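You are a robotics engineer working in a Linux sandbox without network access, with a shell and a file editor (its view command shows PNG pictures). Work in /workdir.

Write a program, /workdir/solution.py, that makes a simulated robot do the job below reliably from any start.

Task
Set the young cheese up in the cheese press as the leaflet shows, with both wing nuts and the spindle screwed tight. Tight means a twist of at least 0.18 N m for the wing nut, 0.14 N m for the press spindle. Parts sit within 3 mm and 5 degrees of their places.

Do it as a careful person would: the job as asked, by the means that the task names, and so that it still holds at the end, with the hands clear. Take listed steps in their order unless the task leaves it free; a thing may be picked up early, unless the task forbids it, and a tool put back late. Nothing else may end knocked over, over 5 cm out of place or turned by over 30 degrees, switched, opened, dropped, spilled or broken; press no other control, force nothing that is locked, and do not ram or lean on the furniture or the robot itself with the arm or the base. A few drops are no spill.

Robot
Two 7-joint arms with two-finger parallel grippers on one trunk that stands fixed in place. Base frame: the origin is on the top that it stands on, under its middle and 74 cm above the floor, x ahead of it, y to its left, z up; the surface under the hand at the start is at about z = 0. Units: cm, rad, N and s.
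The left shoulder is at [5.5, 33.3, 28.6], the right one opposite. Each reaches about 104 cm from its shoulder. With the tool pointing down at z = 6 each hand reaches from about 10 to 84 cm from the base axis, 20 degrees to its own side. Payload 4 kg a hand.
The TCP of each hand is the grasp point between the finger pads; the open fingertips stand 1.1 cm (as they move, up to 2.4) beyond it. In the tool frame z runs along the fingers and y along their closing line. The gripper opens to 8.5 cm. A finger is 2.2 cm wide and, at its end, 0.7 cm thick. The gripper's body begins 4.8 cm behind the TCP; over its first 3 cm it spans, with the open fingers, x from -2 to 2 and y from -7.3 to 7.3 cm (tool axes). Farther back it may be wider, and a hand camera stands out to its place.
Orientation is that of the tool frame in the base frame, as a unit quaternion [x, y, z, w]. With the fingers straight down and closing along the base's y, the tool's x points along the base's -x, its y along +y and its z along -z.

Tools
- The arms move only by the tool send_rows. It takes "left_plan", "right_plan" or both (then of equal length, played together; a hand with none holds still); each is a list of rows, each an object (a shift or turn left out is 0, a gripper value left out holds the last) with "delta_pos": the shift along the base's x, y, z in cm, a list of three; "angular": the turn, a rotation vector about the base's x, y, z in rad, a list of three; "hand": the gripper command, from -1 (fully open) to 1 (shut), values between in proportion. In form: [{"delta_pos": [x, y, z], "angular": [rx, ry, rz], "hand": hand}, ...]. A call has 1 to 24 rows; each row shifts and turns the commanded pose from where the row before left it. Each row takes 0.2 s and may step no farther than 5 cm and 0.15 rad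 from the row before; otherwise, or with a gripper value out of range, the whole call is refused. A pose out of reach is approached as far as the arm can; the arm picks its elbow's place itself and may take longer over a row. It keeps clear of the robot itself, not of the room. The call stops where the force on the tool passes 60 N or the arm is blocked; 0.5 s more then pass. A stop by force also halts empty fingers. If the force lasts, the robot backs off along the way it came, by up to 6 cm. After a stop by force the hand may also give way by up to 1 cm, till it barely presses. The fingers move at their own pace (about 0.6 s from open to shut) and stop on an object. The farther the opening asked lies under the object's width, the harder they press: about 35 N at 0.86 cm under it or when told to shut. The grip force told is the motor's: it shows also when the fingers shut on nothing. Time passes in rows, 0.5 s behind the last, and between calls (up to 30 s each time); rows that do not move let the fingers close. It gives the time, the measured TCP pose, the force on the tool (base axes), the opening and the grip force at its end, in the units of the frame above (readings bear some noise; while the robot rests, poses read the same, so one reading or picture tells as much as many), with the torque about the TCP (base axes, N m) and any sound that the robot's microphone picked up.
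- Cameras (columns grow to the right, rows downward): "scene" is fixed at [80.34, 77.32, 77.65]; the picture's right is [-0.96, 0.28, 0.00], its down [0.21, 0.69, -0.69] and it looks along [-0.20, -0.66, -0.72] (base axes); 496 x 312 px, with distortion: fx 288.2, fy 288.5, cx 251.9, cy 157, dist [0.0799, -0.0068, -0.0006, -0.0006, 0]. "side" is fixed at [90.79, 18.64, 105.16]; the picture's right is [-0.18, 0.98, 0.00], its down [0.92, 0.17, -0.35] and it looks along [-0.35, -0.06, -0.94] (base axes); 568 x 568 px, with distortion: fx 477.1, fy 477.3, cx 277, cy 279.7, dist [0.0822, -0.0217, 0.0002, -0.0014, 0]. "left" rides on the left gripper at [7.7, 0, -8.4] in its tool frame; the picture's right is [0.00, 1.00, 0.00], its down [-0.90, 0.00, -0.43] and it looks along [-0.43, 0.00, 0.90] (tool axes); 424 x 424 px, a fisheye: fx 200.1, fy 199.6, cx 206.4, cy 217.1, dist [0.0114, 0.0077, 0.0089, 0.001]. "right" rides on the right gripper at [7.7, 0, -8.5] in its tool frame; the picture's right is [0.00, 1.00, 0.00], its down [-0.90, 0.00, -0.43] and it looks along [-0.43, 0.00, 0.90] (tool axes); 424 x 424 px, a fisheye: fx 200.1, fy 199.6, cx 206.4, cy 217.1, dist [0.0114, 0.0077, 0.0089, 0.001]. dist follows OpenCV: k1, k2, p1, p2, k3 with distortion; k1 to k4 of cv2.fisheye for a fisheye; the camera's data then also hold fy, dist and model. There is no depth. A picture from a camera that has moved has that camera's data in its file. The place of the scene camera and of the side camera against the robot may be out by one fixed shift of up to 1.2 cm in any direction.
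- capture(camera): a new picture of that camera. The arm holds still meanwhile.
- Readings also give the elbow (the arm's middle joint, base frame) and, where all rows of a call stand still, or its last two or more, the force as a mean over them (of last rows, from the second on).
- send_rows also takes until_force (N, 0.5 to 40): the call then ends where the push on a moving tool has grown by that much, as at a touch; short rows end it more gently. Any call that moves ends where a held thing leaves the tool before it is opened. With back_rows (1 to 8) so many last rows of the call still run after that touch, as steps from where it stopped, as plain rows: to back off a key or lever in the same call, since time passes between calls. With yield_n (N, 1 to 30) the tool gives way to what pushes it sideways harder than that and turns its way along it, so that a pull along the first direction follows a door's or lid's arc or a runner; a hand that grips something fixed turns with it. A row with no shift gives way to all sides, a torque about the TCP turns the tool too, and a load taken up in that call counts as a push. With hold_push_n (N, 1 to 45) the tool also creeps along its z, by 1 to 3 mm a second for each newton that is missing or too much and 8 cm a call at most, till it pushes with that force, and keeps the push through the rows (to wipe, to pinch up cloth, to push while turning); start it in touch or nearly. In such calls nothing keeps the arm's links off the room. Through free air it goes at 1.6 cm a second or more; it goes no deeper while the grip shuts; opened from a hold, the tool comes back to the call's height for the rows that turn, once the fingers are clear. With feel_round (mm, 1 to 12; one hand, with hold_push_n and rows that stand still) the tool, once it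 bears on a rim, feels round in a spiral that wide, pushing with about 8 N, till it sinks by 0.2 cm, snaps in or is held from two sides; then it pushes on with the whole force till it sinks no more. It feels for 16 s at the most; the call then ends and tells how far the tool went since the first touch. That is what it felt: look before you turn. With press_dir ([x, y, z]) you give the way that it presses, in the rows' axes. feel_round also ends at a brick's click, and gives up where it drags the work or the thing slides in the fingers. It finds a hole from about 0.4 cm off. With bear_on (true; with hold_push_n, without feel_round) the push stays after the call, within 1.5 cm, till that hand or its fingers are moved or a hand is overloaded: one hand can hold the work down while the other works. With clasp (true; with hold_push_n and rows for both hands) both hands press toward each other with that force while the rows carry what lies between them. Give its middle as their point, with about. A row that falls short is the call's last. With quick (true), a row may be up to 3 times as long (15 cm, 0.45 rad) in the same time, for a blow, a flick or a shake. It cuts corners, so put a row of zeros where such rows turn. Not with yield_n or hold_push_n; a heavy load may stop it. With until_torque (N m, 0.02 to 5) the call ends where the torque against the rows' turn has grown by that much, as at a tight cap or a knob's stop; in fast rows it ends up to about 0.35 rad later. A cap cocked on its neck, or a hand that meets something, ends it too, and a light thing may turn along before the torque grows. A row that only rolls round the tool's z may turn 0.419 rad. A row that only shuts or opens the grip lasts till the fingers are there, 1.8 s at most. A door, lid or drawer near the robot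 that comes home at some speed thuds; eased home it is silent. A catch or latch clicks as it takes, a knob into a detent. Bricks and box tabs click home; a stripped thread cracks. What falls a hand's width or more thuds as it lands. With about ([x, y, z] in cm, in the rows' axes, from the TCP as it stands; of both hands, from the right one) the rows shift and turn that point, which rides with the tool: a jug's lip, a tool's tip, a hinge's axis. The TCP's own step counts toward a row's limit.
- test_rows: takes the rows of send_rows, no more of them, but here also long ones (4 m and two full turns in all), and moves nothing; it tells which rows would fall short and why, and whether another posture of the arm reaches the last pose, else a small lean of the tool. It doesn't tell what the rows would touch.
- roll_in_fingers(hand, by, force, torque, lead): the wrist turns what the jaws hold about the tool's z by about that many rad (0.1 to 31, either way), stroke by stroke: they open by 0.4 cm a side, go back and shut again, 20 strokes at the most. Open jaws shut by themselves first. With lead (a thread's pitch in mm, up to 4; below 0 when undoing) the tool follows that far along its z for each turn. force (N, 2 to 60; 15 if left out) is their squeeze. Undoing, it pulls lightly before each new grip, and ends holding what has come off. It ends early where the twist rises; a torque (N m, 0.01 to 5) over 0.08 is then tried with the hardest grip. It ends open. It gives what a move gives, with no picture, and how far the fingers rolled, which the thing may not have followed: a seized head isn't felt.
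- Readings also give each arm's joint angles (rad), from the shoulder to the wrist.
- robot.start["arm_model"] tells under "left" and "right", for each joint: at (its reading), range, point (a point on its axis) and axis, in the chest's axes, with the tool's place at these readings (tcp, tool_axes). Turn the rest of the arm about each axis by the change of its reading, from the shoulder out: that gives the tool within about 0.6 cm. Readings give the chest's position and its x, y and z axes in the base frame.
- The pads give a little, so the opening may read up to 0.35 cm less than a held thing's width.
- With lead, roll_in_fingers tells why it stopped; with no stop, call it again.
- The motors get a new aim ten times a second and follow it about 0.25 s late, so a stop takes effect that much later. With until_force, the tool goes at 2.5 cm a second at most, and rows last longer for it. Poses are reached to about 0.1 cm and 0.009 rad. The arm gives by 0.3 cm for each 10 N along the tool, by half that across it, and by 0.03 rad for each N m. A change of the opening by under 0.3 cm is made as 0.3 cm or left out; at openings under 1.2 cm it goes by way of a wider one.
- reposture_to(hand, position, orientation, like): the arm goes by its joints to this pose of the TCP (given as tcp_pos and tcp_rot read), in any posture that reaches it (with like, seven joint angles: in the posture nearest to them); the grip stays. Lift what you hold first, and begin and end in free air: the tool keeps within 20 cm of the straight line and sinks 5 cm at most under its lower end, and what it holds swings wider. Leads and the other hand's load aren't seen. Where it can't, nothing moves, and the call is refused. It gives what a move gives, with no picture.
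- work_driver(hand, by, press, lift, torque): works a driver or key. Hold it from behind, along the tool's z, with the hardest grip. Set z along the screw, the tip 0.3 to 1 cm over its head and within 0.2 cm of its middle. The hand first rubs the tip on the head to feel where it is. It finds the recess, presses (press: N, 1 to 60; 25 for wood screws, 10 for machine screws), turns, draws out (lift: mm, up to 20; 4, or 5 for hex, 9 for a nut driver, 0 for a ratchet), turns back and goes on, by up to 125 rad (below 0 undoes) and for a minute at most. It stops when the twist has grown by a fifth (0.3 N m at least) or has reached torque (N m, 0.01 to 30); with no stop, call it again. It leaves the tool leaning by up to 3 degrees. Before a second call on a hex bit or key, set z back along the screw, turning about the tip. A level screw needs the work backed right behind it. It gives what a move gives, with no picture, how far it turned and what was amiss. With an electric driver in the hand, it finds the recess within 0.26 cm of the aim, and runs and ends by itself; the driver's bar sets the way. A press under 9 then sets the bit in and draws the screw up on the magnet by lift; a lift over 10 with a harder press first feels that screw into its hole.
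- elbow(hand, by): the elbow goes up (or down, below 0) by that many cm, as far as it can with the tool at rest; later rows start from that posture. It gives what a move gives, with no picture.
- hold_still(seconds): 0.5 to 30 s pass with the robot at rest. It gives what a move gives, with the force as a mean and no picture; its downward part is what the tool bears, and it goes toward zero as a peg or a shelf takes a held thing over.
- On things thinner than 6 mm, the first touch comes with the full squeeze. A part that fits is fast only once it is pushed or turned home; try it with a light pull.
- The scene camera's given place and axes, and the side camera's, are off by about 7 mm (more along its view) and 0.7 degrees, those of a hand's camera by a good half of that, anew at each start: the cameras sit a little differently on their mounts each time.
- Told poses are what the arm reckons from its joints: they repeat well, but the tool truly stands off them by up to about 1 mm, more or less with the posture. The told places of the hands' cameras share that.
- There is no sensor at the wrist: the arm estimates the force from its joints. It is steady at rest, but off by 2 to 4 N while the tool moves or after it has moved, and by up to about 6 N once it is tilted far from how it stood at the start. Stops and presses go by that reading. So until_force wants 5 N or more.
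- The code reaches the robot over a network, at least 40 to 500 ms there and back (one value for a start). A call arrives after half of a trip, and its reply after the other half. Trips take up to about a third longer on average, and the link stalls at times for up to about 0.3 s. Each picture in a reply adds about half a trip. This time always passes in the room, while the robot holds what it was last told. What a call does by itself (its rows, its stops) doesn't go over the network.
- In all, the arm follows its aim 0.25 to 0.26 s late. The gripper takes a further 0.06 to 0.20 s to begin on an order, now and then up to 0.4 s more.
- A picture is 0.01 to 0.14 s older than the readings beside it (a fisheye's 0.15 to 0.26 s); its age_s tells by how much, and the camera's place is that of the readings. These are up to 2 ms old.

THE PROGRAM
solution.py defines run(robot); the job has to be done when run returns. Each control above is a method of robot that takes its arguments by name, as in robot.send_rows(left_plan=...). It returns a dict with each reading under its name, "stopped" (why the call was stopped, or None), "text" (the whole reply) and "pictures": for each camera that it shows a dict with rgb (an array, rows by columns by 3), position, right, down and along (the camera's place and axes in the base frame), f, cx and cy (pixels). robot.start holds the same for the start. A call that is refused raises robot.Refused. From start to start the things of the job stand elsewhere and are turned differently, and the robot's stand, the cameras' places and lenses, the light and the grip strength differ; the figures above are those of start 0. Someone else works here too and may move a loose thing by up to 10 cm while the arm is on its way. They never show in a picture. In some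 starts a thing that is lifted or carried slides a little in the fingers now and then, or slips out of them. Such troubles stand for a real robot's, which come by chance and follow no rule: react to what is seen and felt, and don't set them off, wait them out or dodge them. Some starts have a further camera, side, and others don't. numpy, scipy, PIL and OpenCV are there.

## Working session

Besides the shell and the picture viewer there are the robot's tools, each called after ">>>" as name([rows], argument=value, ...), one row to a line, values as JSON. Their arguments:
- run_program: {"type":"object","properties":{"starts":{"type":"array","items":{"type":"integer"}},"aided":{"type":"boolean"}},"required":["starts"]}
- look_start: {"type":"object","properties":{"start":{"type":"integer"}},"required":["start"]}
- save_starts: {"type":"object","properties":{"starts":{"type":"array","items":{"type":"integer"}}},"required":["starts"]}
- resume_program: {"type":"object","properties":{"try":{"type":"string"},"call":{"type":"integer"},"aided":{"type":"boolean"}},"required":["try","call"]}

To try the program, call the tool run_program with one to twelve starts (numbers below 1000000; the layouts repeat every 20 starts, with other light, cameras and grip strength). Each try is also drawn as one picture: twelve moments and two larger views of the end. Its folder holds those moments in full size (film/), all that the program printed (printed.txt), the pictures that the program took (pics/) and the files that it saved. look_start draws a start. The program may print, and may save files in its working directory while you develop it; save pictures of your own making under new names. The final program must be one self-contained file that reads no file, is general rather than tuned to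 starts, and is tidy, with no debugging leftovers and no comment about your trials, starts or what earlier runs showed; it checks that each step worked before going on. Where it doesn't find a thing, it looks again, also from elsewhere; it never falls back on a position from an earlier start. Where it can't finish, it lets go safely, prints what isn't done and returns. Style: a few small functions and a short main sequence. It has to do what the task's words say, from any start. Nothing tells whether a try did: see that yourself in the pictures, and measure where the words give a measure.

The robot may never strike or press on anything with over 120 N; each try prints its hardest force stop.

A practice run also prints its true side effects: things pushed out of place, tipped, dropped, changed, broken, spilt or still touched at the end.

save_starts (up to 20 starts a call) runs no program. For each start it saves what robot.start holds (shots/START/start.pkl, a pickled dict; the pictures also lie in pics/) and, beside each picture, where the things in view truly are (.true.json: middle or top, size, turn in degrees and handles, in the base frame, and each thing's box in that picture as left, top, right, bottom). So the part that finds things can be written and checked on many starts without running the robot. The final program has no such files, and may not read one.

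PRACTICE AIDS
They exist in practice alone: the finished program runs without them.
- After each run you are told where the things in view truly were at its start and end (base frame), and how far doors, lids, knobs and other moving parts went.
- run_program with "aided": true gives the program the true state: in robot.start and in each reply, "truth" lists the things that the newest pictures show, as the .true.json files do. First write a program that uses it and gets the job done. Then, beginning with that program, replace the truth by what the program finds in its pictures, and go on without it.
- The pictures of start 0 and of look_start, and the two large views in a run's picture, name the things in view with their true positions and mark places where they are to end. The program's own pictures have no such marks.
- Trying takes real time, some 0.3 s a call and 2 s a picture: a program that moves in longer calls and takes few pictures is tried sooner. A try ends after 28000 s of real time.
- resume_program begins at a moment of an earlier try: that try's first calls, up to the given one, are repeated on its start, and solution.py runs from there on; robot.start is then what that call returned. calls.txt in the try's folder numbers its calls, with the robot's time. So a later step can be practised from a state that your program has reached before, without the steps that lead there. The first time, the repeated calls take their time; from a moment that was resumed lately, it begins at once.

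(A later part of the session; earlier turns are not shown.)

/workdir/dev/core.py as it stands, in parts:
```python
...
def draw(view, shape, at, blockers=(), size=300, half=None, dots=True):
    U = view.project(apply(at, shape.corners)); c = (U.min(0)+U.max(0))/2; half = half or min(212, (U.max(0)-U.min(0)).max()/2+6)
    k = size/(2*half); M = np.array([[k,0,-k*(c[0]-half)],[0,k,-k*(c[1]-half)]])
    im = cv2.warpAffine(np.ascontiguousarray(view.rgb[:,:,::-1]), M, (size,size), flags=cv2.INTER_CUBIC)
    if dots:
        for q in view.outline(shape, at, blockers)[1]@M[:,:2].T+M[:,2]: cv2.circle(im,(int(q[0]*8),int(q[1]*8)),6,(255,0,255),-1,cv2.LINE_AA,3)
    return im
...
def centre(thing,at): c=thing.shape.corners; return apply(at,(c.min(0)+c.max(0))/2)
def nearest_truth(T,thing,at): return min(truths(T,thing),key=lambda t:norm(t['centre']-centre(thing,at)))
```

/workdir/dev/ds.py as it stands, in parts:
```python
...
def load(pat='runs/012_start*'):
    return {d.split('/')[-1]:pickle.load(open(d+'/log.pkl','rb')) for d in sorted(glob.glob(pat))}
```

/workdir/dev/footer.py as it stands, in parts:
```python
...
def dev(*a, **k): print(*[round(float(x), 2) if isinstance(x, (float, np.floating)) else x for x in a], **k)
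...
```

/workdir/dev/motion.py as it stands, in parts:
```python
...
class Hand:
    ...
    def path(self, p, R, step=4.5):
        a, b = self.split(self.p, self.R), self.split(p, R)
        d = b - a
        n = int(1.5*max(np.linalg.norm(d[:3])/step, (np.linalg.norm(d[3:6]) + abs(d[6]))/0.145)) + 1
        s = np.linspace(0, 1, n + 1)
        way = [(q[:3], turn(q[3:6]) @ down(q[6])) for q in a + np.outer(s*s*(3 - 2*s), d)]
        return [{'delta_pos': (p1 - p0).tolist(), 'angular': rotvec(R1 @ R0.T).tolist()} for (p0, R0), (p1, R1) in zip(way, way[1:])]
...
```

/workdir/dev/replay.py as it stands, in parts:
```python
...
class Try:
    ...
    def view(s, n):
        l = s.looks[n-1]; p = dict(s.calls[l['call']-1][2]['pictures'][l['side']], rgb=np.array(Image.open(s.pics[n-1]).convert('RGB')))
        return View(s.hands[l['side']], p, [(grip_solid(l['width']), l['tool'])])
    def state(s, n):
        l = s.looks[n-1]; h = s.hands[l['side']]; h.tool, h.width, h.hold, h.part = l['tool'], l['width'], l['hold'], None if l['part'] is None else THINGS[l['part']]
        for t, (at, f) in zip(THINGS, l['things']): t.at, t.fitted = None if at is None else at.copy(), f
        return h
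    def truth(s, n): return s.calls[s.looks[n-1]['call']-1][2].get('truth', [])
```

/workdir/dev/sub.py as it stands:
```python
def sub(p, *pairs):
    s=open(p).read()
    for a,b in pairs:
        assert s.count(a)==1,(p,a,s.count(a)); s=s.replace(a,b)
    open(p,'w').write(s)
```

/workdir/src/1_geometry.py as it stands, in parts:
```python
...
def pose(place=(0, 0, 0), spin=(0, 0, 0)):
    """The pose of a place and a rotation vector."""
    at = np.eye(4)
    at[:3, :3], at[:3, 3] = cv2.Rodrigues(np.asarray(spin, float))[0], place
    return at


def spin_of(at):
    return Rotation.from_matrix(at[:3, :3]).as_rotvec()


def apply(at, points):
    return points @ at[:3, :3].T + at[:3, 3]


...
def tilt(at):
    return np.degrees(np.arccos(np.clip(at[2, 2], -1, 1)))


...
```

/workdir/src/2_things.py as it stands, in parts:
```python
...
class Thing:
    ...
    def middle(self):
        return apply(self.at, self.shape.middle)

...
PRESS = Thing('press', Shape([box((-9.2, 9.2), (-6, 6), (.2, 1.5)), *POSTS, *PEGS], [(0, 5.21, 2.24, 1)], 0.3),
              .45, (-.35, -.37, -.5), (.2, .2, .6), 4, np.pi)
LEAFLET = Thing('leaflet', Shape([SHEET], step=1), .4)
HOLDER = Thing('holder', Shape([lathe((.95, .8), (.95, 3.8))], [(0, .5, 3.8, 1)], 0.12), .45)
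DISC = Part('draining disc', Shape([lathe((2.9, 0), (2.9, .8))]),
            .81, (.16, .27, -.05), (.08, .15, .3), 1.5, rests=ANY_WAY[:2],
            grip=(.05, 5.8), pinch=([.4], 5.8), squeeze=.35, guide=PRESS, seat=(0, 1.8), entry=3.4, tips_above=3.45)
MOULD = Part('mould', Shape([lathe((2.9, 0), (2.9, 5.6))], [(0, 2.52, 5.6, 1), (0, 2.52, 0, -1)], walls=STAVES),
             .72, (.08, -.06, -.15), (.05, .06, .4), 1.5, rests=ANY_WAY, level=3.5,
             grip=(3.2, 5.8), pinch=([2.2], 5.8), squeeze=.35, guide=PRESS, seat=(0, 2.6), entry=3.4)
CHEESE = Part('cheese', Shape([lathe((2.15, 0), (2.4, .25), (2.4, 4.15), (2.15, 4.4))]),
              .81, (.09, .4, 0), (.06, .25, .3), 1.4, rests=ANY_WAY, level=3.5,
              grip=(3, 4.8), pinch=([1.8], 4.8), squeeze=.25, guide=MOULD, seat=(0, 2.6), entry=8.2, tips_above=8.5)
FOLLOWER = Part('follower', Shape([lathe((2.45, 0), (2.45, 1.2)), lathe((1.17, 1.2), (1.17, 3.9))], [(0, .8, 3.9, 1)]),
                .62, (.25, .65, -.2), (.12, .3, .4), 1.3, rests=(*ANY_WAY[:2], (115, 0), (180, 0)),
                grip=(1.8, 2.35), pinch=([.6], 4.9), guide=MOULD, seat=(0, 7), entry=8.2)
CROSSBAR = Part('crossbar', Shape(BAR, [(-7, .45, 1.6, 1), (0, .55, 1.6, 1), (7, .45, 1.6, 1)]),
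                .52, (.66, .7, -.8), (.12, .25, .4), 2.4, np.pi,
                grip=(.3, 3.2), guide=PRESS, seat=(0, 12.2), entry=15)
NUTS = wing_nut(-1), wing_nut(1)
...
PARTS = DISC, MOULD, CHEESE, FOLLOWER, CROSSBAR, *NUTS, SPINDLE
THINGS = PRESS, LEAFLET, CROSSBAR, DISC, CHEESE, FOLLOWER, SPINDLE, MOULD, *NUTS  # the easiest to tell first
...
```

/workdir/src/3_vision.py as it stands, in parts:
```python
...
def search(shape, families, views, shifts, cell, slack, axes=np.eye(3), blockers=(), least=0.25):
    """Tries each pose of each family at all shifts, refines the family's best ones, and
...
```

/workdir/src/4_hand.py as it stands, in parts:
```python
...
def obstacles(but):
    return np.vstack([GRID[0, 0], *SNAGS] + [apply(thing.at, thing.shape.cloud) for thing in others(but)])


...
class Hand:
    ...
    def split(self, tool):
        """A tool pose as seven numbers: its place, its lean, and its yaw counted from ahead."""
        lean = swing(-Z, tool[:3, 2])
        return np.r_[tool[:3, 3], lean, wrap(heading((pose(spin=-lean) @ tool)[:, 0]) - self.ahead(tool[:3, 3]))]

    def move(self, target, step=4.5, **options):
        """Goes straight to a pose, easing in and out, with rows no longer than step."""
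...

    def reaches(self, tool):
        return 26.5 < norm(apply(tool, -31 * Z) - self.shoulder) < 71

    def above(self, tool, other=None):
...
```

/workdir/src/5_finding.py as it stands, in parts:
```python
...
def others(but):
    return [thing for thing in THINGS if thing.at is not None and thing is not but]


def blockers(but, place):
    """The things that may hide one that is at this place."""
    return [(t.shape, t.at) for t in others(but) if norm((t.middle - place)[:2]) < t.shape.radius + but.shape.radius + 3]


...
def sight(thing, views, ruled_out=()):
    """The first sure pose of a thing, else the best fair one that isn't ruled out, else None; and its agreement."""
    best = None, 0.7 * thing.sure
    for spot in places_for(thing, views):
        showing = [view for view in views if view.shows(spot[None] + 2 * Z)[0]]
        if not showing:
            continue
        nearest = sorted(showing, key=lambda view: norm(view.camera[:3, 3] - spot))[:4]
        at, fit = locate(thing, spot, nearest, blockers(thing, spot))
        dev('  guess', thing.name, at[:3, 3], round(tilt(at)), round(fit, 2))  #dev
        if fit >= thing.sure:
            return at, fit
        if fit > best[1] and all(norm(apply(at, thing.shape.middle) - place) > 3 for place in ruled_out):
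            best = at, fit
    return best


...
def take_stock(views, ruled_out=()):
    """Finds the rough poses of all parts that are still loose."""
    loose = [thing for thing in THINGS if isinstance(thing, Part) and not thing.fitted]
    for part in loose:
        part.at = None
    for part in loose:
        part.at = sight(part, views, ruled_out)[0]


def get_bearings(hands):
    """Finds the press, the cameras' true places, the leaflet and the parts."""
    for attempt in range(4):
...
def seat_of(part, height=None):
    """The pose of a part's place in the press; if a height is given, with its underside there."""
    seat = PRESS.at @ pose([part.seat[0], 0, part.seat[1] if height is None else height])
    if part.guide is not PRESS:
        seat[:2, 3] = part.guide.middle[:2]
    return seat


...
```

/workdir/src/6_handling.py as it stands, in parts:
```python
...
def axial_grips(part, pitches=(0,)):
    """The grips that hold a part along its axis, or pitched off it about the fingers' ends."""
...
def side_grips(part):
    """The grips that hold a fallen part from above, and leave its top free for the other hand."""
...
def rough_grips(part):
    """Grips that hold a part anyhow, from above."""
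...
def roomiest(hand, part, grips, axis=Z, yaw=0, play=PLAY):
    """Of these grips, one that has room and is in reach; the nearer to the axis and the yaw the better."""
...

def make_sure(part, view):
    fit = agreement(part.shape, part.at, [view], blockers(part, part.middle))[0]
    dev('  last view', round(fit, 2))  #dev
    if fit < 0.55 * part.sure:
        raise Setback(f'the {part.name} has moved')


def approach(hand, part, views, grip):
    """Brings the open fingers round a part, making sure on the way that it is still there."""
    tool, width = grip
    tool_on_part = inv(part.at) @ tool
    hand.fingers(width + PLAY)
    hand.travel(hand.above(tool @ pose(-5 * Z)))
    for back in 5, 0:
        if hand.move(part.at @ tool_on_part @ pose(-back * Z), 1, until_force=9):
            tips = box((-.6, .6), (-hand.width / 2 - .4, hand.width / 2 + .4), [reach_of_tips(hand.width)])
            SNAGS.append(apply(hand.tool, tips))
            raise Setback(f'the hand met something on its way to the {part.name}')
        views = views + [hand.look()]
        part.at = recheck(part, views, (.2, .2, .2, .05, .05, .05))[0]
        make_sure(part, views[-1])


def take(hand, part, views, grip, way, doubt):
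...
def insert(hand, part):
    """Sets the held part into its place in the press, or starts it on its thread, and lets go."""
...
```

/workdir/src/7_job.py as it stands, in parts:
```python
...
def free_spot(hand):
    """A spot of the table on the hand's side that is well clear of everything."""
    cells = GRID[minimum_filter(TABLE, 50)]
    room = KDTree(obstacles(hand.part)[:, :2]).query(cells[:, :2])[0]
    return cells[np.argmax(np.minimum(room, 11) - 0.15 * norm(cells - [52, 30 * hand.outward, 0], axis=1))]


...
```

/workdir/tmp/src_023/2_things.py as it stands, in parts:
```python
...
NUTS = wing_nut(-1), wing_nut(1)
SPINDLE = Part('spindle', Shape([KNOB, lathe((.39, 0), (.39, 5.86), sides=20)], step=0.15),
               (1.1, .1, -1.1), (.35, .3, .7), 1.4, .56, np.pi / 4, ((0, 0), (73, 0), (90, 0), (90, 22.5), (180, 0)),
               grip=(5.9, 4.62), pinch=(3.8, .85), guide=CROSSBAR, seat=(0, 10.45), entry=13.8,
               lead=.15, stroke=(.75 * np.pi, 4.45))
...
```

View /workdir/tmp/p1.png

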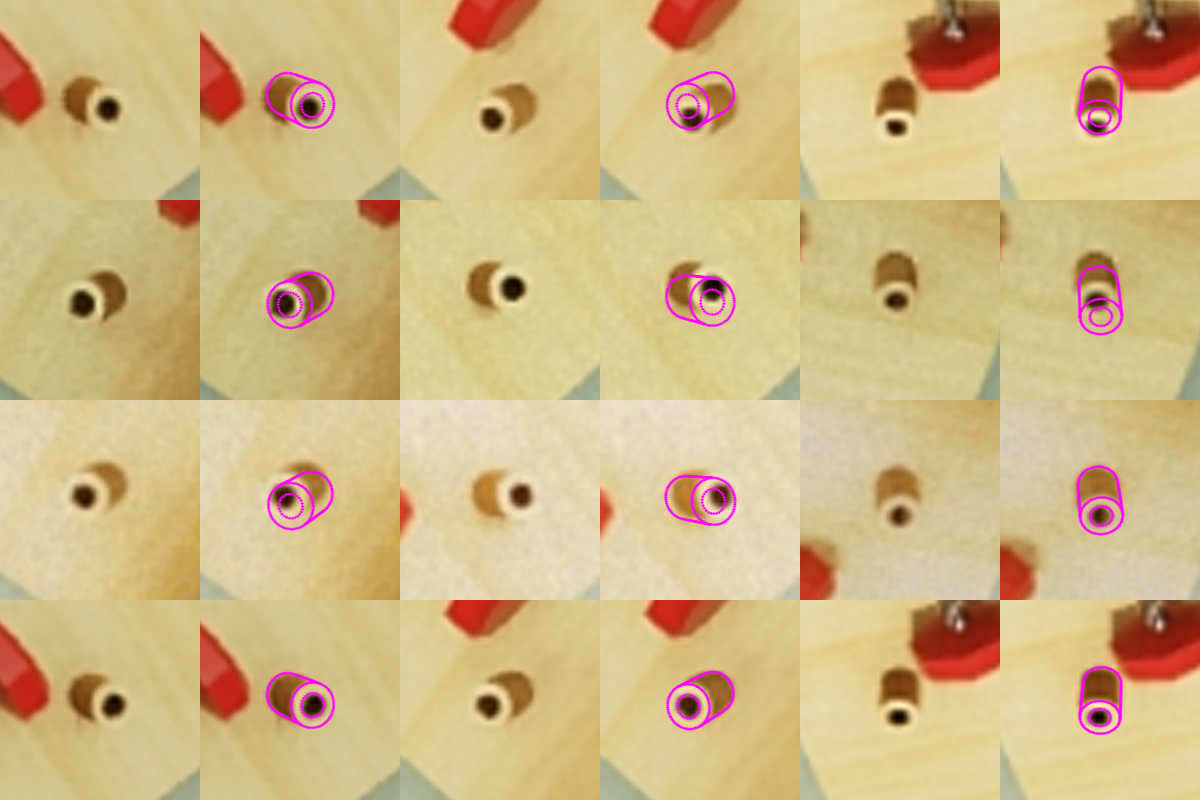

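```bash
cd /workdir && grep -a -E "mount|leaflet" runs/024_start*/dev.txt runs/023_start7/dev.txt | sed 's/\(\[[0-9]*\/[0-9]*\]\)\{1,\}//' | cut -c1-170; python3 - <<'E'
import sys; sys.path.insert(0,'dev')
from replay import *
for r in ('024_start18','024_start12','023_start7'):
    T=Try(r); print(r,len(T.looks),len(T.pics),[l['side'][0] for l in T.looks[:22]], T.pics[:3])
    for s in T.hands: print(s,T.hands[s].mount[:3,3],spin_of(T.hands[s].mount)*57)
E
```

```text
runs/024_start12/dev.txt:mount left [-0.12  0.15  0.79] [0.12 0.27 0.03] [49.08 -2.37 -0.  ] 0.75
runs/024_start12/dev.txt:mount right [ 0.23  0.15 -0.2 ] [-0.16 -0.07 -0.37] [49.03 -2.45 -0.  ] 0.73
runs/024_start12/dev.txt:leaflet [41.39 -4.02 -0.  ] -171.5 0.12 -230.91
runs/024_start13/dev.txt:mount left [-0.44 -0.19 -0.2 ] [-0.08  0.19  0.41] [48.15  0.57  0.  ] 0.71
runs/024_start13/dev.txt:mount right [-0.02 -0.14  0.27] [-0.06  0.19  0.08] [48.16  0.68  0.  ] 0.78
runs/024_start13/dev.txt:leaflet [24.88 -1.72 -0.  ] -0.12 0.62 230.03
runs/024_start14/dev.txt:mount left [-0.04  0.2   0.24] [-0.07  0.48  0.51] [51.66 -2.31 -0.  ] 0.72
runs/024_start14/dev.txt:mount right [-0.36 -0.08 -0.53] [-0.25  0.31 -0.03] [51.67 -2.3  -0.  ] 0.75
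runs/024_start14/dev.txt:leaflet [24.64 11.37 -0.  ] -4.72 0.65 236.13
runs/024_start16/dev.txt:mount left [-0.75  0.55 -0.19] [0.13 0.03 0.39] [48.12 -2.98 -0.  ] 0.75
runs/024_start16/dev.txt:mount right [ 0.28 -0.27 -0.82] [-0.7   0.19 -0.14] [48.15 -3.   -0.  ] 0.72
runs/024_start16/dev.txt:leaflet [24.77  1.31  0.  ] -6.69 0.62 223.98
runs/024_start17/dev.txt:mount left [ 0.02 -0.03 -0.41] [-0.18  0.17  0.01] [48.88 -3.38 -0.  ] 0.7
runs/024_start17/dev.txt:mount right [-0.37  0.38  0.23] [-0.39  0.23 -0.45] [48.87 -3.44  0.  ] 0.77
runs/024_start17/dev.txt:leaflet [24.57 -1.04  0.  ] -7.11 0.6 209.37
runs/024_start18/dev.txt:mount left [0.37 0.39 0.14] [-0.11  0.16  0.32] [51.64 -0.44  0.  ] 0.77
runs/024_start18/dev.txt:mount right [0.07 0.07 0.25] [-0.28  0.07 -0.13] [51.71 -0.49  0.  ] 0.75
runs/024_start18/dev.txt:leaflet [43.11 12.84 -0.  ] 171.87 0.07 -265.37
runs/024_start6/dev.txt:mount left [ 0.02  0.3  -0.51] [-0.22  0.38  0.33] [44.07 -7.42 -0.  ] 0.71
runs/024_start6/dev.txt:mount right [ 0.07 -0.02 -0.37] [-0.58  0.1  -0.29] [44.05 -7.39 -0.  ] 0.75
runs/024_start6/dev.txt:leaflet [24.81 -5.96  0.  ] 0.01 0.61 221.57
runs/024_start7/dev.txt:mount left [-0.2  -0.42 -0.38] [-0.14  0.77  0.16] [45.55  1.53 -0.  ] 0.75
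runs/024_start7/dev.txt:mount right [-0.15  0.28  0.16] [-0.19  0.31 -0.38] [45.49  1.59 -0.  ] 0.77
runs/024_start7/dev.txt:leaflet [19.66  5.79  0.  ] -0.14 0.64 240.89
runs/024_start8/dev.txt:mount left [-0.03  0.   -1.4 ] [-0.37  0.19 -0.39] [49.85 -3.03 -0.  ] 0.76
runs/024_start8/dev.txt:mount right [ 0.03 -0.46  0.38] [-0.52  0.46 -0.15] [49.93 -3.23 -0.  ] 0.78
runs/024_start8/dev.txt:leaflet [27.09  6.19  0.  ] -0.62 0.64 245.77
runs/024_start9/dev.txt:mount left [-0.38 -0.24  0.07] [-0.2   0.24 -0.35] [51.9  -0.95  0.  ] 0.75
runs/024_start9/dev.txt:mount right [-0.25 -0.3  -0.27] [0.13 0.24 0.31] [51.86 -0.91  0.  ] 0.78
runs/024_start9/dev.txt:leaflet [24.94  3.43 -0.  ] 0.03 0.67 267.94
runs/023_start7/dev.txt:mount left [-0.17 -0.43 -0.4 ] [-0.17  0.75  0.17] [45.54  1.52 -0.  ] 0.75
runs/023_start7/dev.txt:mount right [-0.18  0.3   0.17] [-0.16  0.41 -0.48] [45.48  1.58 -0.  ] 0.78
runs/023_start7/dev.txt:leaflet [19.64  5.75  0.  ] -0.03 0.64 242.36
024_start18 78 78 ['l', 'l', 'l', 'l', 'r', 'r', 'r', 'r', 'l', 'l', 'l', 'l', 'l', 'r', 'r', 'r', 'r', 'r', 'r', 'r', 'r', 'r'] ['runs/024_start18/pics/011_left.png', 'runs/024_start18/pics/015_left.png', 'runs/024_start18/pics/019_left.png']
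left [0. 0. 0.] [0. 0. 0.]
right [0.07 0.07 0.25] [-0.28  0.07 -0.13]
024_start12 78 78 ['l', 'l', 'l', 'l', 'r', 'r', 'r', 'r', 'l', 'l', 'l', 'l', 'l', 'r', 'r', 'r', 'r', 'r', 'r', 'r', 'r', 'r'] ['runs/024_start12/pics/011_left.png', 'runs/024_start12/pics/015_left.png', 'runs/024_start12/pics/019_left.png']
left [0. 0. 0.] [0. 0. 0.]
right [ 0.23  0.15 -0.2 ] [-0.16 -0.07 -0.37]
023_start7 61 61 ['l', 'l', 'l', 'l', 'r', 'r', 'r', 'r', 'l', 'l', 'l', 'l', 'l', 'r', 'r', 'r', 'r', 'r', 'r', 'r', 'r', 'r'] ['runs/023_start7/pics/011_left.png', 'runs/023_start7/pics/015_left.png', 'runs/023_start7/pics/019_left.png']
left [0. 0. 0.] [0. 0. 0.]
right [-0.18  0.3   0.17] [-0.16  0.41 -0.48]
```

```bash
cd /workdir && cat > dev/p4.py <<'E'
import sys; sys.path.insert(0,'dev')
import pickle,glob,os,numpy as np
from numpy.linalg import norm
np.set_printoptions(suppress=True,precision=1,linewidth=160)
for d in sorted(glob.glob('runs/02[1345]_start*')):
    L=pickle.load(open(d+'/log.pkl','rb'))
    last={}
    for t in L['start'].get('truth',[]): last.setdefault(t['name'],[]).append(np.array(t['centre']))
    near={}
    out=[]
    for i,(name,k,r) in enumerate(L['calls']):
        if isinstance(r,str): continue
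        if 'left_tcp_pos' in r:
            tc=np.array([r['left_tcp_pos'],r['right_tcp_pos']])
            for n,ps in last.items():
                for j,p in enumerate(ps):
                    if norm(tc-p,axis=1).min()<6: near[n,j]=True
        for t in r.get('truth',[]):
            n=t['name']; c=np.array(t['centre'])
            if n not in last: last[n]=[c]; continue
            if n=='wing nut' and len(last[n])<2 and norm(last[n][0]-c)>3: last[n].append(c); continue
            j=int(np.argmin([norm(p-c) for p in last[n]]))
            if norm(last[n][j]-c)>1.5 and not near.get((n,j)): out.append((i,n,last[n][j],c-last[n][j]))
            if norm(last[n][j]-c)>1.5: near[n,j]=near.get((n,j),False)
            last[n][j]=c
    print(os.path.basename(d),out)
E
python3 dev/p4.py; grep -a -n -B8 "has moved" runs/024_start6/dev.txt | cut -c1-170 | head -70
```

```text
021_start0 [(350, 'wing nut', array([52.9, 29.5,  1.9]), array([ -9.3, -23.7,  17.1]))]
021_start1 [(388, 'wing nut', array([44. , 28.3,  1.9]), array([ -5.4, -14.5,  17. ]))]
021_start3 []
021_start4 []
023_start10 []
023_start11 [(330, 'wing nut', array([53.8, 18.1,  1.1]), array([-8.3, -1.6, 17.3])), (331, 'wing nut', array([45.5, 16.5, 18.4]), array([  8.3,   1.6, -17.3])), (331, 'wing nut', array([53.8, 18.1,  1.1]), array([ -8.6, -20.6,  18. ]))]
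023_start15 []
023_start16 []
023_start17 []
023_start19 [(277, 'press spindle', array([45.8, 27.8,  3.3]), array([ 0.9,  0.7, -1. ])), (323, 'wing nut', array([42.7, 18.7,  1.9]), array([ -4.3, -20.8,  16.9]))]
023_start2 [(164, 'young cheese', array([ 45.5, -31.9,   3. ]), array([ 0.2, -5.8,  0. ]))]
023_start5 [(396, 'wing nut', array([49.2, 18.3,  1.1]), array([  2. , -18.7,  17.9]))]
023_start7 []
023_start8 [(385, 'wing nut', array([52.7, 12.6,  1.1]), array([ -0.4, -19.4,  17.7]))]
024_start12 []
024_start13 []
024_start14 [(340, 'wing nut', array([47.7,  9.5,  1.1]), array([ 9.5, -4.1, 17.6])), (341, 'wing nut', array([57.2,  5.4, 18.7]), array([ -9.5,   4.1, -17.6])), (341, 'wing nut', array([47.7,  9.5,  1.1]), array([ 11.1, -12. ,  17.9]))]
024_start16 []
024_start17 []
024_start18 []
024_start6 []
024_start7 [(164, 'young cheese', array([ 45.9, -15. ,   2.5]), array([-5.2,  2.7, -0.3]))]
024_start8 [(325, 'wing nut', array([52.7, 12.6,  1.1]), array([ -0.5, -19.5,  17.8]))]
024_start9 []
137-[352/78][355/79][358/80]  guess wing nut [50.96 12.78  0.81] 1 0.55
138-in place? wing nut [ 28.23  -1.98 -12.99] 1.0
139-in place? wing nut [ 28.23  -1.98 -12.99] 1.0
140-roomiest wing nut 9 3.13 1.8 [50.94 12.83  3.66 -0.02 -0.01  0.   -1.56]
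141-[364/81]  recheck wing nut [ 0.01 -0.    0.  ] 0.8 0.55
142-  last view 0.54
143-[367/82]  recheck wing nut [0. 0. 0.] 0.9 0.46
144-  last view 0.03
145:Trying the wing nut again: the wing nut has moved
--
283-in place? spindle [ 39.02   2.37 -13.45] 89.4
284-in place? spindle [ 39.02   2.37 -13.45] 89.4
285-holder [-4.72 -6.65 -3.09] 0.67
286-roomiest spindle 8 4.76 0.8 [54.56 33.42  4.56 -0.01  0.01  0.    0.68]
287-[756/147]  recheck spindle [-0.09  0.09  0.04] 89.5 0.65
288-  last view 0.57
289-[759/148]  recheck spindle [-0.  0.  0.] 89.6 0.61
290-  last view 0.22
291:Trying the spindle again: the spindle has moved
--
293-in place? spindle [ 39.     2.4  -13.45] 89.5
294-in place? spindle [ 39.     2.4  -13.45] 89.5
295-holder [-4.71 -6.67 -3.08] 0.62
296-roomiest spindle 8 4.76 0.8 [54.5  33.45  4.56 -0.01  0.01  0.    0.69]
297-[782/152]  recheck spindle [-0.05  0.05  0.01] 89.6 0.64
298-  last view 0.58
299-[785/153]  recheck spindle [-0.01  0.01  0.  ] 89.6 0.6
300-  last view 0.21
301:Trying the spindle again: the spindle has moved
--
303-in place? spindle [ 39.     2.4  -13.45] 89.6
304-in place? spindle [ 39.     2.4  -13.45] 89.6
305-holder [-4.71 -6.67 -3.08] 0.68
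306-roomiest spindle 8 4.78 0.8 [54.5  33.45  4.57 -0.    0.    0.    0.69]
307-[808/157]  recheck spindle [-0.03  0.03  0.01] 89.6 0.65
308-  last view 0.58
309-[811/158]  recheck spindle [-0.    0.    0.02] 89.7 0.62
310-  last view 0.21
311:Trying the spindle again: the spindle has moved
```

```bash
cd /workdir && cat > dev/p5.py <<'E'
import sys; sys.path.insert(0,'dev')
from replay import *
T=Try('024_start6')
ims=[]
for n,part in ((81,None),(82,None),(147,SPINDLE),(148,SPINDLE)):
    h=T.state(n); v=T.view(n)
    part=part or min(NUTS,key=lambda p:norm(p.middle-h.tool[:3,3]))
    print(n,nearest_truth(T.truth(n),part,part.at),centre(part,part.at),h.width)
    ims+= [draw(v,part.shape,part.at,blockers(part,part.middle),size=300,half=80,dots=d) for d in (0,1)]
cv2.imwrite('tmp/p1.png',np.vstack([np.hstack(ims[:4]),np.hstack(ims[4:])]))
E
python3 dev/p5.py; sed -n 311,335p runs/024_start6/dev.txt | cut -c1-150
```

```text
81 {'name': 'wing nut', 'centre': [51.0, 12.8, 1.9], 'size': [4.0, 1.8, 2.1], 'yaw': 66.0, 'tilt': 0, 'foot_top_z': [0.8, 2.9]} [50.95 12.8   1.86] 3.2
82 {'name': 'wing nut', 'centre': [56.8, 16.4, 1.9], 'size': [4.0, 1.8, 2.1], 'yaw': 75.0, 'tilt': 0, 'foot_top_z': [0.8, 2.9]} [50.96 12.79  1.86] 3.2
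147 {'name': 'press spindle', 'centre': [53.1, 32.2, 3.1], 'size': [5.0, 5.0, 7.7], 'yaw': 130.0, 'tilt': 90, 'foot_top_z': [-0.2, 6.4]} [53.09 32.22  3.06] 2.28
148 {'name': 'press spindle', 'centre': [53.1, 32.2, 3.1], 'size': [5.0, 5.0, 7.7], 'yaw': 130.0, 'tilt': 90, 'foot_top_z': [-0.2, 6.4]} [53.04 32.25  3.1 ] 2.28
Trying the spindle again: the spindle has moved
[821/159][824/160][827/161]  guess spindle [56.04 34.73  3.03] 89 0.68
in place? spindle [ 39.     2.37 -13.45] 89.5
in place? spindle [ 39.     2.37 -13.45] 89.5
holder [-4.74 -6.65 -3.09] 0.6
roomiest spindle 8 4.77 0.8 [54.52 33.45  4.57 -0.01  0.01  0.    0.7 ]
[834/162]  recheck spindle [-0.06  0.07  0.05] 89.8 0.65
  last view 0.55
[837/163]  recheck spindle [-0.01  0.02  0.04] 90.0 0.61
  last view 0.31
closed spindle 0.92
[843/164][850/165]  held [0.   0.02 0.02] [ 0.08  0.32 -0.9 ] 0.64
  slid [0.07 0.01 0.01] [0.19 1.55 0.41] 0.65
  recheck spindle [-0.01  0.12  0.04] 46.0 0.62
[854/166]  recheck spindle [ 0.02 -0.   -0.  ] 46.1 0.67
[857/167]  recheck spindle [ 0.01 -0.08 -0.02] 45.4 0.69
  last view 0.79
closed spindle 4.64
roomiest spindle 19 2.66 4.6 [43.85 -7.47 19.51 -0.02  0.01  0.    1.5 ]
[866/168]  held [ 0.01 -0.01  0.24] [-0.01 -0.38 -0.02] 0.58
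  slid [ 0.01 -0.02  0.27] [ 0.05 -0.17  0.27] 0.59
  recheck press [0.02 0.05 0.  ] 0.4 0.72
  recheck crossbar [ 0.03  0.02 -0.  ] 0.9 0.59
[869/169]  held [ 0.   -0.06  0.03] [ 0.05 -0.02  0.13] 0.58
  slid [-0.09 -0.04  0.16] [-0.26 -1.05 -0.06] 0.56
```

View /workdir/tmp/p1.png

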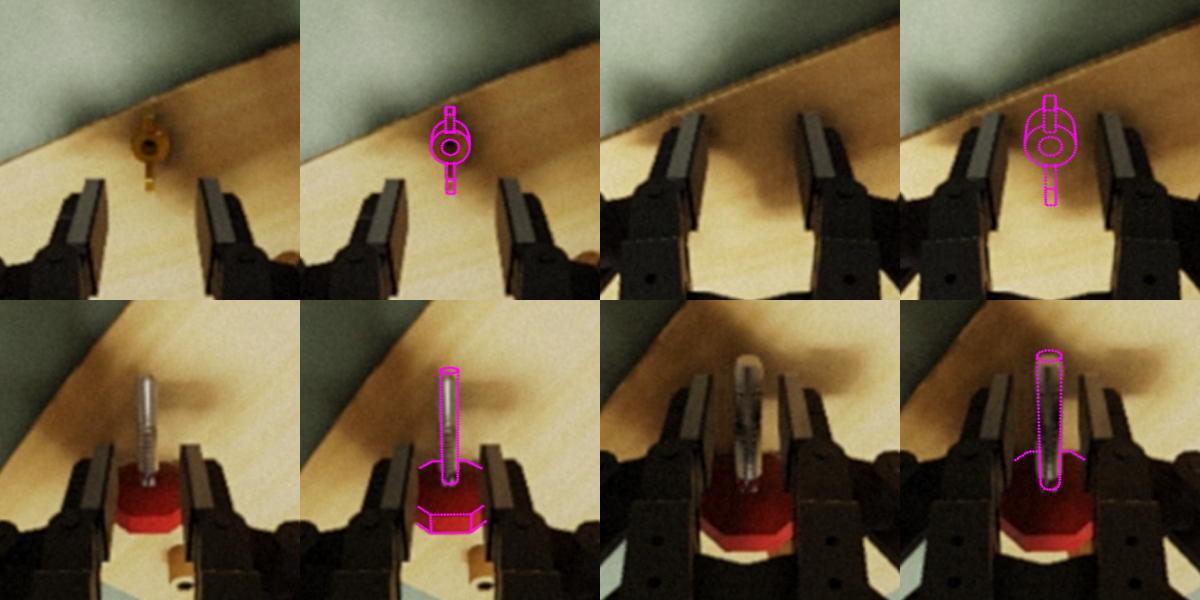

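```bash
cd /workdir && cat dev/o6.py | head -30; python3 - <<'E'
import glob,re,collections
import numpy as np
D=collections.defaultdict(list)
for f in sorted(glob.glob('runs/024_start*/dev.txt')+glob.glob('runs/023_start*/dev.txt')):
    L=open(f,errors='ignore').read().split('\n'); k=0; name=None; mode=''
    for i,l in enumerate(L):
        if 'roomiest' in l: k=0; name=re.search(r'roomiest ([a-z ]+) \d',l).group(1)
        m=re.search(r'last view ([-\d.]+)',l)
        if m: D[name,min(k,2)].append(float(m.group(1))); k+=1
        m=re.search(r'  held .* ([-\d.]+)$',l)
        if m: D[name,'held'].append(max(float(m.group(1)),float(L[i+1].split()[-1]) if 'slid' in L[i+1] else 0))
for k in sorted(D,key=str): print(k,len(D[k]),np.sort(D[k])[:7],np.median(D[k]))
E
```

```text
import re,glob,sys,collections,numpy as np
np.set_printoptions(suppress=True,precision=2,linewidth=190)
ver=collections.defaultdict(list); loc=collections.defaultdict(list); sur=collections.defaultdict(list); lv=collections.defaultdict(list)
for f in sorted(sum((glob.glob('runs/%s*/dev.txt'%r) for r in sys.argv[1:]),[])):
    L=open(f).read().split('\n'); started=False
    for a,b in zip(L,L[1:]):
        m=re.search(r'(recheck|guess) ([a-z ]+) \[.* (-?[\d.]+)$',a)
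        if not m: continue
        if b.startswith('in place'): started=True; (ver if m[1]=='recheck' else loc)[m[2]].append(float(m[3]))
        elif not started and m[1]=='guess': sur[m[2]].append(float(m[3]))
        if 'last view' in b: lv[m[2]].append(float(b.split()[-1]))
for t,d in (('verify',ver),('close',loc),('survey',sur),('lastview',lv)):
    print(t)
    for k,v in d.items(): v=np.sort(v); print('  ',k,len(v),v[:14],v[-1])
('cheese', 'held') 34 [0.65 0.65 0.68 0.68 0.68 0.68 0.69] 0.71
('cheese', 0) 20 [0.79 0.83 0.85 0.86 0.87 0.89 0.89] 0.9
('cheese', 1) 20 [0.58 0.72 0.72 0.76 0.76 0.76 0.77] 0.79
('crossbar', 'held') 30 [0.54 0.54 0.54 0.55 0.55 0.57 0.57] 0.6
('crossbar', 0) 18 [0.58 0.59 0.59 0.59 0.61 0.61 0.61] 0.625
('crossbar', 1) 18 [0.55 0.59 0.6  0.6  0.6  0.61 0.61] 0.62
('draining disc', 'held') 36 [0.71 0.71 0.71 0.73 0.76 0.77 0.77] 0.8
('draining disc', 0) 44 [0.89 0.89 0.9  0.9  0.91 0.92 0.92] 0.945
('draining disc', 1) 44 [0.81 0.83 0.84 0.84 0.85 0.86 0.86] 0.88
('follower', 'held') 34 [0.59 0.6  0.62 0.62 0.63 0.63 0.64] 0.7
('follower', 0) 18 [0.75 0.79 0.8  0.81 0.82 0.82 0.82] 0.825
('follower', 1) 18 [0.69 0.71 0.73 0.75 0.75 0.75 0.75] 0.77
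('follower', 2) 2 [0.75 0.81] 0.78
('mould', 'held') 34 [0.69 0.69 0.7  0.71 0.72 0.72 0.72] 0.76
('mould', 0) 23 [0.86 0.88 0.88 0.89 0.89 0.9  0.9 ] 0.91
('mould', 1) 17 [0.79 0.79 0.81 0.81 0.82 0.83 0.83] 0.84
('spindle', 'held') 44 [0.49 0.5  0.54 0.55 0.55 0.56 0.56] 0.65
('spindle', 0) 44 [0.52 0.55 0.57 0.57 0.58 0.58 0.58] 0.68
('spindle', 1) 35 [0.21 0.21 0.22 0.3  0.31 0.33 0.43] 0.63
('spindle', 2) 14 [0.64 0.74 0.75 0.77 0.77 0.77 0.78] 0.785
('wing nut', 'held') 60 [0.36 0.36 0.37 0.39 0.41 0.41 0.41] 0.5
('wing nut', 0) 65 [0.4  0.45 0.46 0.47 0.49 0.5  0.51] 0.61
('wing nut', 1) 64 [0.03 0.41 0.43 0.49 0.53 0.54 0.56] 0.645
('wing nut', 2) 4 [0.53 0.59 0.62 0.65] 0.605
```

```bash
cd /workdir && cat > dev/p6.py <<'E'
import sys; sys.path.insert(0,'dev')
import pickle,glob,os,numpy as np
from numpy.linalg import norm
np.set_printoptions(suppress=True,precision=1,linewidth=160)
for d in sorted(sum((glob.glob('runs/%s_start*'%p) for p in sys.argv[1:]),[])):
    if not os.path.exists(d+'/log.pkl'): continue
    L=pickle.load(open(d+'/log.pkl','rb')); C=L['calls']
    if 'truth' not in L['start']: continue
    P=[t for t in L['start']['truth'] if t['name']=='cheese press'][0]; a=np.radians(P['yaw']); R=np.array([[np.cos(a),np.sin(a),0],[-np.sin(a),np.cos(a),0],[0,0,1]]); loc=lambda p:R@(np.array(p)-[*P['centre'][:2],0])
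    for i,(name,k,r) in enumerate(C):
        if isinstance(r,str) or 'left the tool' not in (r.get('stopped') or ''): continue
        side='left' if 'left_plan' in k else 'right'
        look=[l for l in L['looks'] if l['call']<=i+1][-1]
        j=max(j for j in range(i) if C[j][0]=='send_rows' and any('hand' in w for w in C[j][1].get(side+'_plan',[])))
        p0=np.array(C[j][2][side+'_tcp_pos']); 
        nm=min(((norm(np.array(t['centre'])-p0),t['name']) for t in next(C[m][2]['truth'] for m in range(j,0,-1) if not isinstance(C[m][2],str) and C[m][2].get('truth'))))[1]
        after=[(loc(t['centre']),t['tilt']) for m in range(i,min(i+25,len(C))) if not isinstance(C[m][2],str) for t in C[m][2].get('truth',[]) if t['name']==nm]
        p=np.array(r[side+'_tcp_pos'])
        after=sorted(after,key=lambda a:norm((a[0]-loc(p))[:2]))[:1]
        print(os.path.basename(d),i+1,nm,'w',C[j][2][side+'_grip_width'],'dt %.1f'%(r['t']-C[j][2]['t']),'calls',i-j,'from',loc(p0),'at',loc(p),'landed',after)
E
python3 dev/p6.py 021 022 023 024
```

```text
021_start1 851 press spindle w 0.0 dt 2.2 calls 1 from [ 0.2 -1.3 18.4] at [ 0.1 -1.5 18.4] landed [(array([-1.6,  1.8, 14.6]), 0)]
021_start4 88 draining disc w 7.25 dt 16.1 calls 9 from [-25.1 -16.1  11.2] at [-25.3 -16.6   5.4] landed [(array([-26.2, -15.8,   2. ]), 0)]
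022_start0 266 wing nut w 2.0 dt 2.5 calls 2 from [-6.9 -0.2 17. ] at [-6.9 -0.2 17. ] landed [(array([-6.9, -0.1, 14.9]), 0)]
022_start0 348 press spindle w 0.93 dt 44.5 calls 20 from [-32.8  -1.6   4.6] at [-19.5   5.1  22.5] landed [(array([-18.1,   5.3,  22.4]), 120)]
023_start10 89 draining disc w 5.81 dt 1.5 calls 1 from [  4.1 -24.6   3.6] at [  4.  -24.5   6.6] landed [(array([  4. , -24.7,   2. ]), 0)]
023_start10 439 wing nut w 2.24 dt 1.2 calls 1 from [-7.1 -0.  17. ] at [-7.1 -0.  17. ] landed [(array([-7. ,  0. , 14.8]), 0)]
023_start10 593 wing nut w 2.05 dt 3.1 calls 3 from [ 6.9 -0.1 17.1] at [ 6.9 -0.  17.1] landed [(array([ 6.9,  0. , 14.8]), 0)]
023_start10 594 wing nut w 2.05 dt 4.2 calls 4 from [ 6.9 -0.1 17.1] at [ 6.8 -0.  17.1] landed [(array([ 6.9,  0. , 14.8]), 0)]
023_start15 576 press spindle w 6.03 dt 6.5 calls 4 from [23.2 -5.6 28.7] at [24.5 -5.7 22. ] landed [(array([30.7, -4.8, 13.8]), 108)]
023_start16 529 wing nut w 2.28 dt 4.0 calls 4 from [-7.   0.2 17.1] at [-7.   0.1 17.1] landed [(array([-7. ,  0. , 14.8]), 0)]
023_start16 554 wing nut w 2.24 dt 1.3 calls 1 from [-7.   0.3 16.9] at [-7.   0.2 16.9] landed [(array([-7. ,  0. , 14.8]), 0)]
023_start16 555 wing nut w 2.24 dt 2.6 calls 2 from [-7.   0.3 16.9] at [-7.   0.3 16.9] landed [(array([-7. ,  0. , 14.8]), 0)]
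023_start16 556 wing nut w 2.24 dt 4.2 calls 3 from [-7.   0.3 16.9] at [-7.   0.3 16.9] landed [(array([-7. ,  0. , 14.8]), 0)]
023_start16 1001 press spindle w 4.64 dt 4.2 calls 2 from [-18.9  -4.9  19.1] at [-18.9  -5.2  26.5] landed [(array([-18.9,  -4.8,  15. ]), 2)]
023_start19 380 wing nut w 1.95 dt 3.0 calls 4 from [-7.  0. 17.] at [-7.  0. 17.] landed [(array([-7. , -0. , 14.8]), 0)]
023_start19 381 wing nut w 1.95 dt 4.2 calls 5 from [-7.  0. 17.] at [-7.  0. 17.] landed [(array([-7. , -0. , 14.8]), 0)]
023_start19 384 wing nut w 2.21 dt 0.9 calls 1 from [-6.9  0.  17. ] at [-7.  0. 17.] landed [(array([-7. , -0. , 14.8]), 0)]
023_start19 478 wing nut w 1.81 dt 4.4 calls 5 from [ 7.   0.1 17.1] at [ 7.   0.1 17. ] landed [(array([ 7. ,  0.1, 14.8]), 0)]
023_start2 425 wing nut w 2.2 dt 1.3 calls 1 from [-7.  -0.1 17.2] at [-7.  -0.  17.2] landed [(array([-7. , -0.1, 14.8]), 0)]
023_start5 235 wooden follower w 2.4 dt 6.5 calls 3 from [-17.7  24.2   5.2] at [-9.3 12.7 20.9] landed [(array([-1.9, 32.5,  3.3]), 91)]
023_start8 189 young cheese w 4.74 dt 3.3 calls 2 from [-17.3   2.4   6.1] at [-17.3   2.3  21.8] landed [(array([-18. ,   3.5,   3. ]), 0)]
023_start8 215 young cheese w 4.67 dt 1.9 calls 1 from [-18.1   3.5   6.1] at [-18.1   3.6   9.1] landed [(array([-17.4,   3. ,   3. ]), 0)]
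023_start8 446 wing nut w 1.89 dt 0.7 calls 1 from [-7.   0.1 17.1] at [-7.   0.1 17.1] landed [(array([-7.1,  0.3, 14.9]), 0)]
023_start8 450 wing nut w 1.89 dt 5.0 calls 5 from [-7.   0.1 17.1] at [-7.   0.1 17.1] landed [(array([-7.1,  0.3, 14.8]), 0)]
023_start8 453 wing nut w 2.18 dt 1.0 calls 1 from [-7.   0.3 17.2] at [-7.   0.2 17.1] landed [(array([-7.1,  0.3, 14.8]), 0)]
023_start8 575 wing nut w 1.89 dt 0.6 calls 1 from [ 7.   0.1 17.1] at [ 7.   0.1 17. ] landed [(array([ 7. ,  0.1, 14.8]), 0)]
024_start13 385 wing nut w 2.12 dt 0.9 calls 1 from [ 6.9 -0.2 17.1] at [ 6.9 -0.3 17.1] landed [(array([ 7. ,  0. , 14.9]), 0)]
024_start13 489 wing nut w 2.21 dt 1.0 calls 1 from [-6.9 -0.2 17. ] at [-7.  -0.2 17. ] landed [(array([-7. , -0.1, 14.8]), 0)]
024_start14 433 wing nut w 2.05 dt 4.8 calls 5 from [-7.  0. 17.] at [-7. -0. 17.] landed [(array([-7. , -0. , 14.9]), 0)]
024_start14 434 wing nut w 2.05 dt 6.0 calls 6 from [-7.  0. 17.] at [-7.  0. 17.] landed [(array([-7. , -0. , 14.8]), 0)]
024_start14 439 wing nut w 1.92 dt 0.8 calls 1 from [-6.9  0.  17. ] at [-6.9  0.  17. ] landed [(array([-7. , -0. , 14.8]), 0)]
024_start14 544 wing nut w 1.95 dt 3.8 calls 4 from [ 7.2  0.1 17. ] at [ 7.2  0.1 16.9] landed [(array([ 7. ,  0. , 14.8]), 0)]
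024_start6 227 wooden follower w 2.4 dt 6.1 calls 3 from [-30.8 -15.    5.2] at [-11.   -5.4  20.8] landed [(array([-13.2,  -5.4,   2.3]), 100)]
024_start6 466 wing nut w 1.76 dt 0.6 calls 1 from [-7.   0.3 17.1] at [-7.   0.4 17. ] landed [(array([-7.1,  0.4, 14.8]), 0)]
024_start6 474 wing nut w 3.12 dt 2.6 calls 2 from [-7.   0.4 17.1] at [-7.   0.4 17.1] landed [(array([-7.1,  0.4, 14.8]), 0)]
024_start6 517 wing nut w 1.8 dt 10.0 calls 4 from [45.2  2.2  3.6] at [13.9  0.4 20.5] landed [(array([10.8,  1.6,  1.1]), 76)]
024_start6 554 wing nut w 1.68 dt 3.3 calls 1 from [12.3  1.8  2.6] at [14.1  2.1  8.4] landed [(array([14.6, 10.5,  0.8]), 127)]
024_start7 380 wing nut w 1.8 dt 4.1 calls 2 from [  7.6 -35.3   3.9] at [  7.7 -35.4  19.4] landed [(array([  5. , -33.2,   1.6]), 128)]
024_start7 726 wing nut w 2.2 dt 1.0 calls 1 from [ 6.9  0.1 16.9] at [ 6.9  0.1 16.9] landed [(array([ 7. ,  0.1, 14.8]), 0)]
024_start7 727 wing nut w 2.2 dt 2.2 calls 2 from [ 6.9  0.1 16.9] at [ 7.   0.1 16.9] landed [(array([ 7. ,  0.1, 14.8]), 0)]
024_start8 405 wing nut w 1.95 dt 0.6 calls 1 from [-6.9  0.  17. ] at [-7.  0. 17.] landed [(array([-7. ,  0.1, 14.8]), 0)]
024_start8 533 wing nut w 2.4 dt 3.5 calls 4 from [ 7.   0.1 17. ] at [ 7.1  0.2 17. ] landed [(array([ 7. ,  0.1, 14.8]), 0)]
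024_start9 332 wing nut w 1.8 dt 7.8 calls 3 from [ 3.5 25.6  3.8] at [ 5.6 10.8 20.2] landed [(array([9.4, 1.8, 2.1]), 137)]
```

```bash
cd /workdir && cat > dev/q1.py <<'E'
import sys; sys.path.insert(0,'dev')
from sub import sub
sub('src/2_things.py',
("[(0, .5, 3.8, 1)], 0.12), .45)\n", "[(0, .5, 3.8, 1)], 0.12),\n               .45, (.25, .7, -.7), (.2, .4, .6), .7, level=3)\n"),
("""                .52, (.66, .7, -.8), (.12, .25, .4), 2.4, np.pi,
                grip=(.3, 3.2), guide""","""                .52, (.66, .7, -.8), (.12, .25, .4), 2.4, np.pi, ((0, 0), (90, 0)),
                grip=(.3, 3.2), pinch=([], 0), guide"""))
sub('src/4_hand.py',
("""    def reaches(self, tool):
        return 26.5 < norm(apply(tool, -31 * Z) - self.shoulder) < 71
""","""    def stretch(self, tool):
        \"\"\"How far the wrist is from the shoulder at this pose.\"\"\"
        return norm(apply(tool, -31 * Z) - self.shoulder)

    def reaches(self, tool, utmost=71):
        return 26.5 < self.stretch(tool) < utmost
"""))
sub('src/5_finding.py',
("        if not showing:\n","        if len(showing) < min(2, len(views)):\n"),
("""        part.at = sight(part, views, ruled_out)[0]


def get_b""","""        part.at = sight(part, views, ruled_out)[0]
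    HOLDER.at = sight(HOLDER, views)[0]


def get_b"""))
sub('src/6_handling.py',
("""def make_sure(part, view):
""","""def make_sure(part, view, share):
    \"\"\"Checks that a part shows where it is thought to be, with this share of the agreement that would be sure.\"\"\"
"""),
("    if fit < 0.55 * part.sure:\n","    if fit < share * part.sure:\n"),
("""    for back in 5, 0:
        if hand.move(part.at @ tool_on_part""","""    for back, share in (5, 0.55), (0, 0.3):
        if hand.move(part.at @ tool_on_part"""),
("        make_sure(part, views[-1])\n\n","        make_sure(part, views[-1], share)\n\n"),
("    make_sure(part, views[-1])\n    taker","    make_sure(part, views[-1], 0.55)\n    taker"))
sub('src/7_job.py',
("""    room = KDTree(obstacles(hand.part)[:, :2]).query(cells[:, :2])[0]
""","""    taken = np.vstack([obstacles(hand.part)] + ([] if HOLDER.at is None else [HOLDER.middle]))
    room = KDTree(taken[:, :2]).query(cells[:, :2])[0]
"""))
E
python3 dev/q1.py; cat > dev/q2.py <<'E'
"""coverage of grips for parts that lie near the press"""
import sys; sys.path.insert(0,'dev')
from replay import *
import core
core.dev=lambda *a,**k:None
T=Try('024_start9'); hands=[T.hands['left'],T.hands['right']]
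def scene(rng,part):
    for t in THINGS: t.at=None
    PRESS.at=pose([rng.uniform(44,52),rng.uniform(-8,12),0],rng.uniform(0,np.pi)*Z)
    LEAFLET.at=pose([24.8,PRESS.at[1,3],0])
    for p in PARTS:
        if p is part: break
        p.at=seat_of(p)
    solid=[t for t in others(part)]
    while True:
        rest=part.rests[rng.integers(len(part.rests))]
        if rest[0] in (15,20): continue
        at=pose(spin=rng.uniform(0,6.28)*Z)@pose(spin=np.radians(rest[0])*X)@pose(spin=np.radians(rest[1])*Z)
        xy=np.array([rng.uniform(-14,14),rng.uniform(-11,11),0]); on=abs(xy[0])<9 and abs(xy[1])<5.8
        at=pose(apply(PRESS.at,xy)-[*apply(at,part.shape.middle)[:2],apply(at,part.shape.corners)[:,2].min()-1.8*on])@at
        c=apply(at,part.shape.cloud); ok=True
        for t in solid:
            l=apply(inv(t.at),c); h=t.shape.planes[:,:3]@l.T+t.shape.planes[:,3:]
            if (np.maximum.reduceat(h,t.shape.firsts)<0).any(): ok=False
            if t is MOULD and (norm(l[:,:2],axis=1)<2.9).any(): ok=False
        if ok: part.at=at; return xy,on,rest
def normal(hand,part):
    g=side_grips(part) if tilt(part.at)>58 else axial_grips(part,(0,-.17,.17,-.35,.35))
    return roomiest(hand,part,g,part.at[:3,2])
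def can(f):
    try: return f()
    except Setback: return None
if __name__=='__main__':
  for part in (NUTS[1],SPINDLE,FOLLOWER,CHEESE):
    rng=np.random.default_rng(1); res=[]; t0=time.time(); bad=[]
    for k in range(int(sys.argv[1])):
        xy,on,rest=scene(rng,part)
        for h in hands: h.part=None
        hs=sorted(hands,key=lambda h:-h.outward*(part.middle[1]-PRESS.at[1,3]))
        r=0 if can(lambda:normal(hs[0],part)) else None
        if r is None:
            G=list(rough_grips(part))
            r=1 if can(lambda:roomiest(hs[0],part,G)) else 2 if can(lambda:roomiest(hs[1],part,G)) else 3
        res.append(r)
        if r==3: bad.append((xy[:2].round(1).tolist(),rest[0],round(part.middle[0])))
    print(part.name,np.bincount(res,minlength=4),round(time.time()-t0),bad)
E
export OMP_NUM_THREADS=1; python3 dev/q2.py 60
```

```text
wing nut [19 36  0  5] 96 [([-1.9, 8.1], 0, 37), ([4.6, -1.0], 0, 55), ([-11.4, 2.9], 180, 37), ([4.2, 1.9], 48, 51), ([-10.2, 1.2], 0, 40)]
spindle [43 16  0  1] 41 [([-8.1, 8.9], 90, 36)]
follower [35 25  0  0] 48 []
cheese [46 14  0  0] 35 []
```

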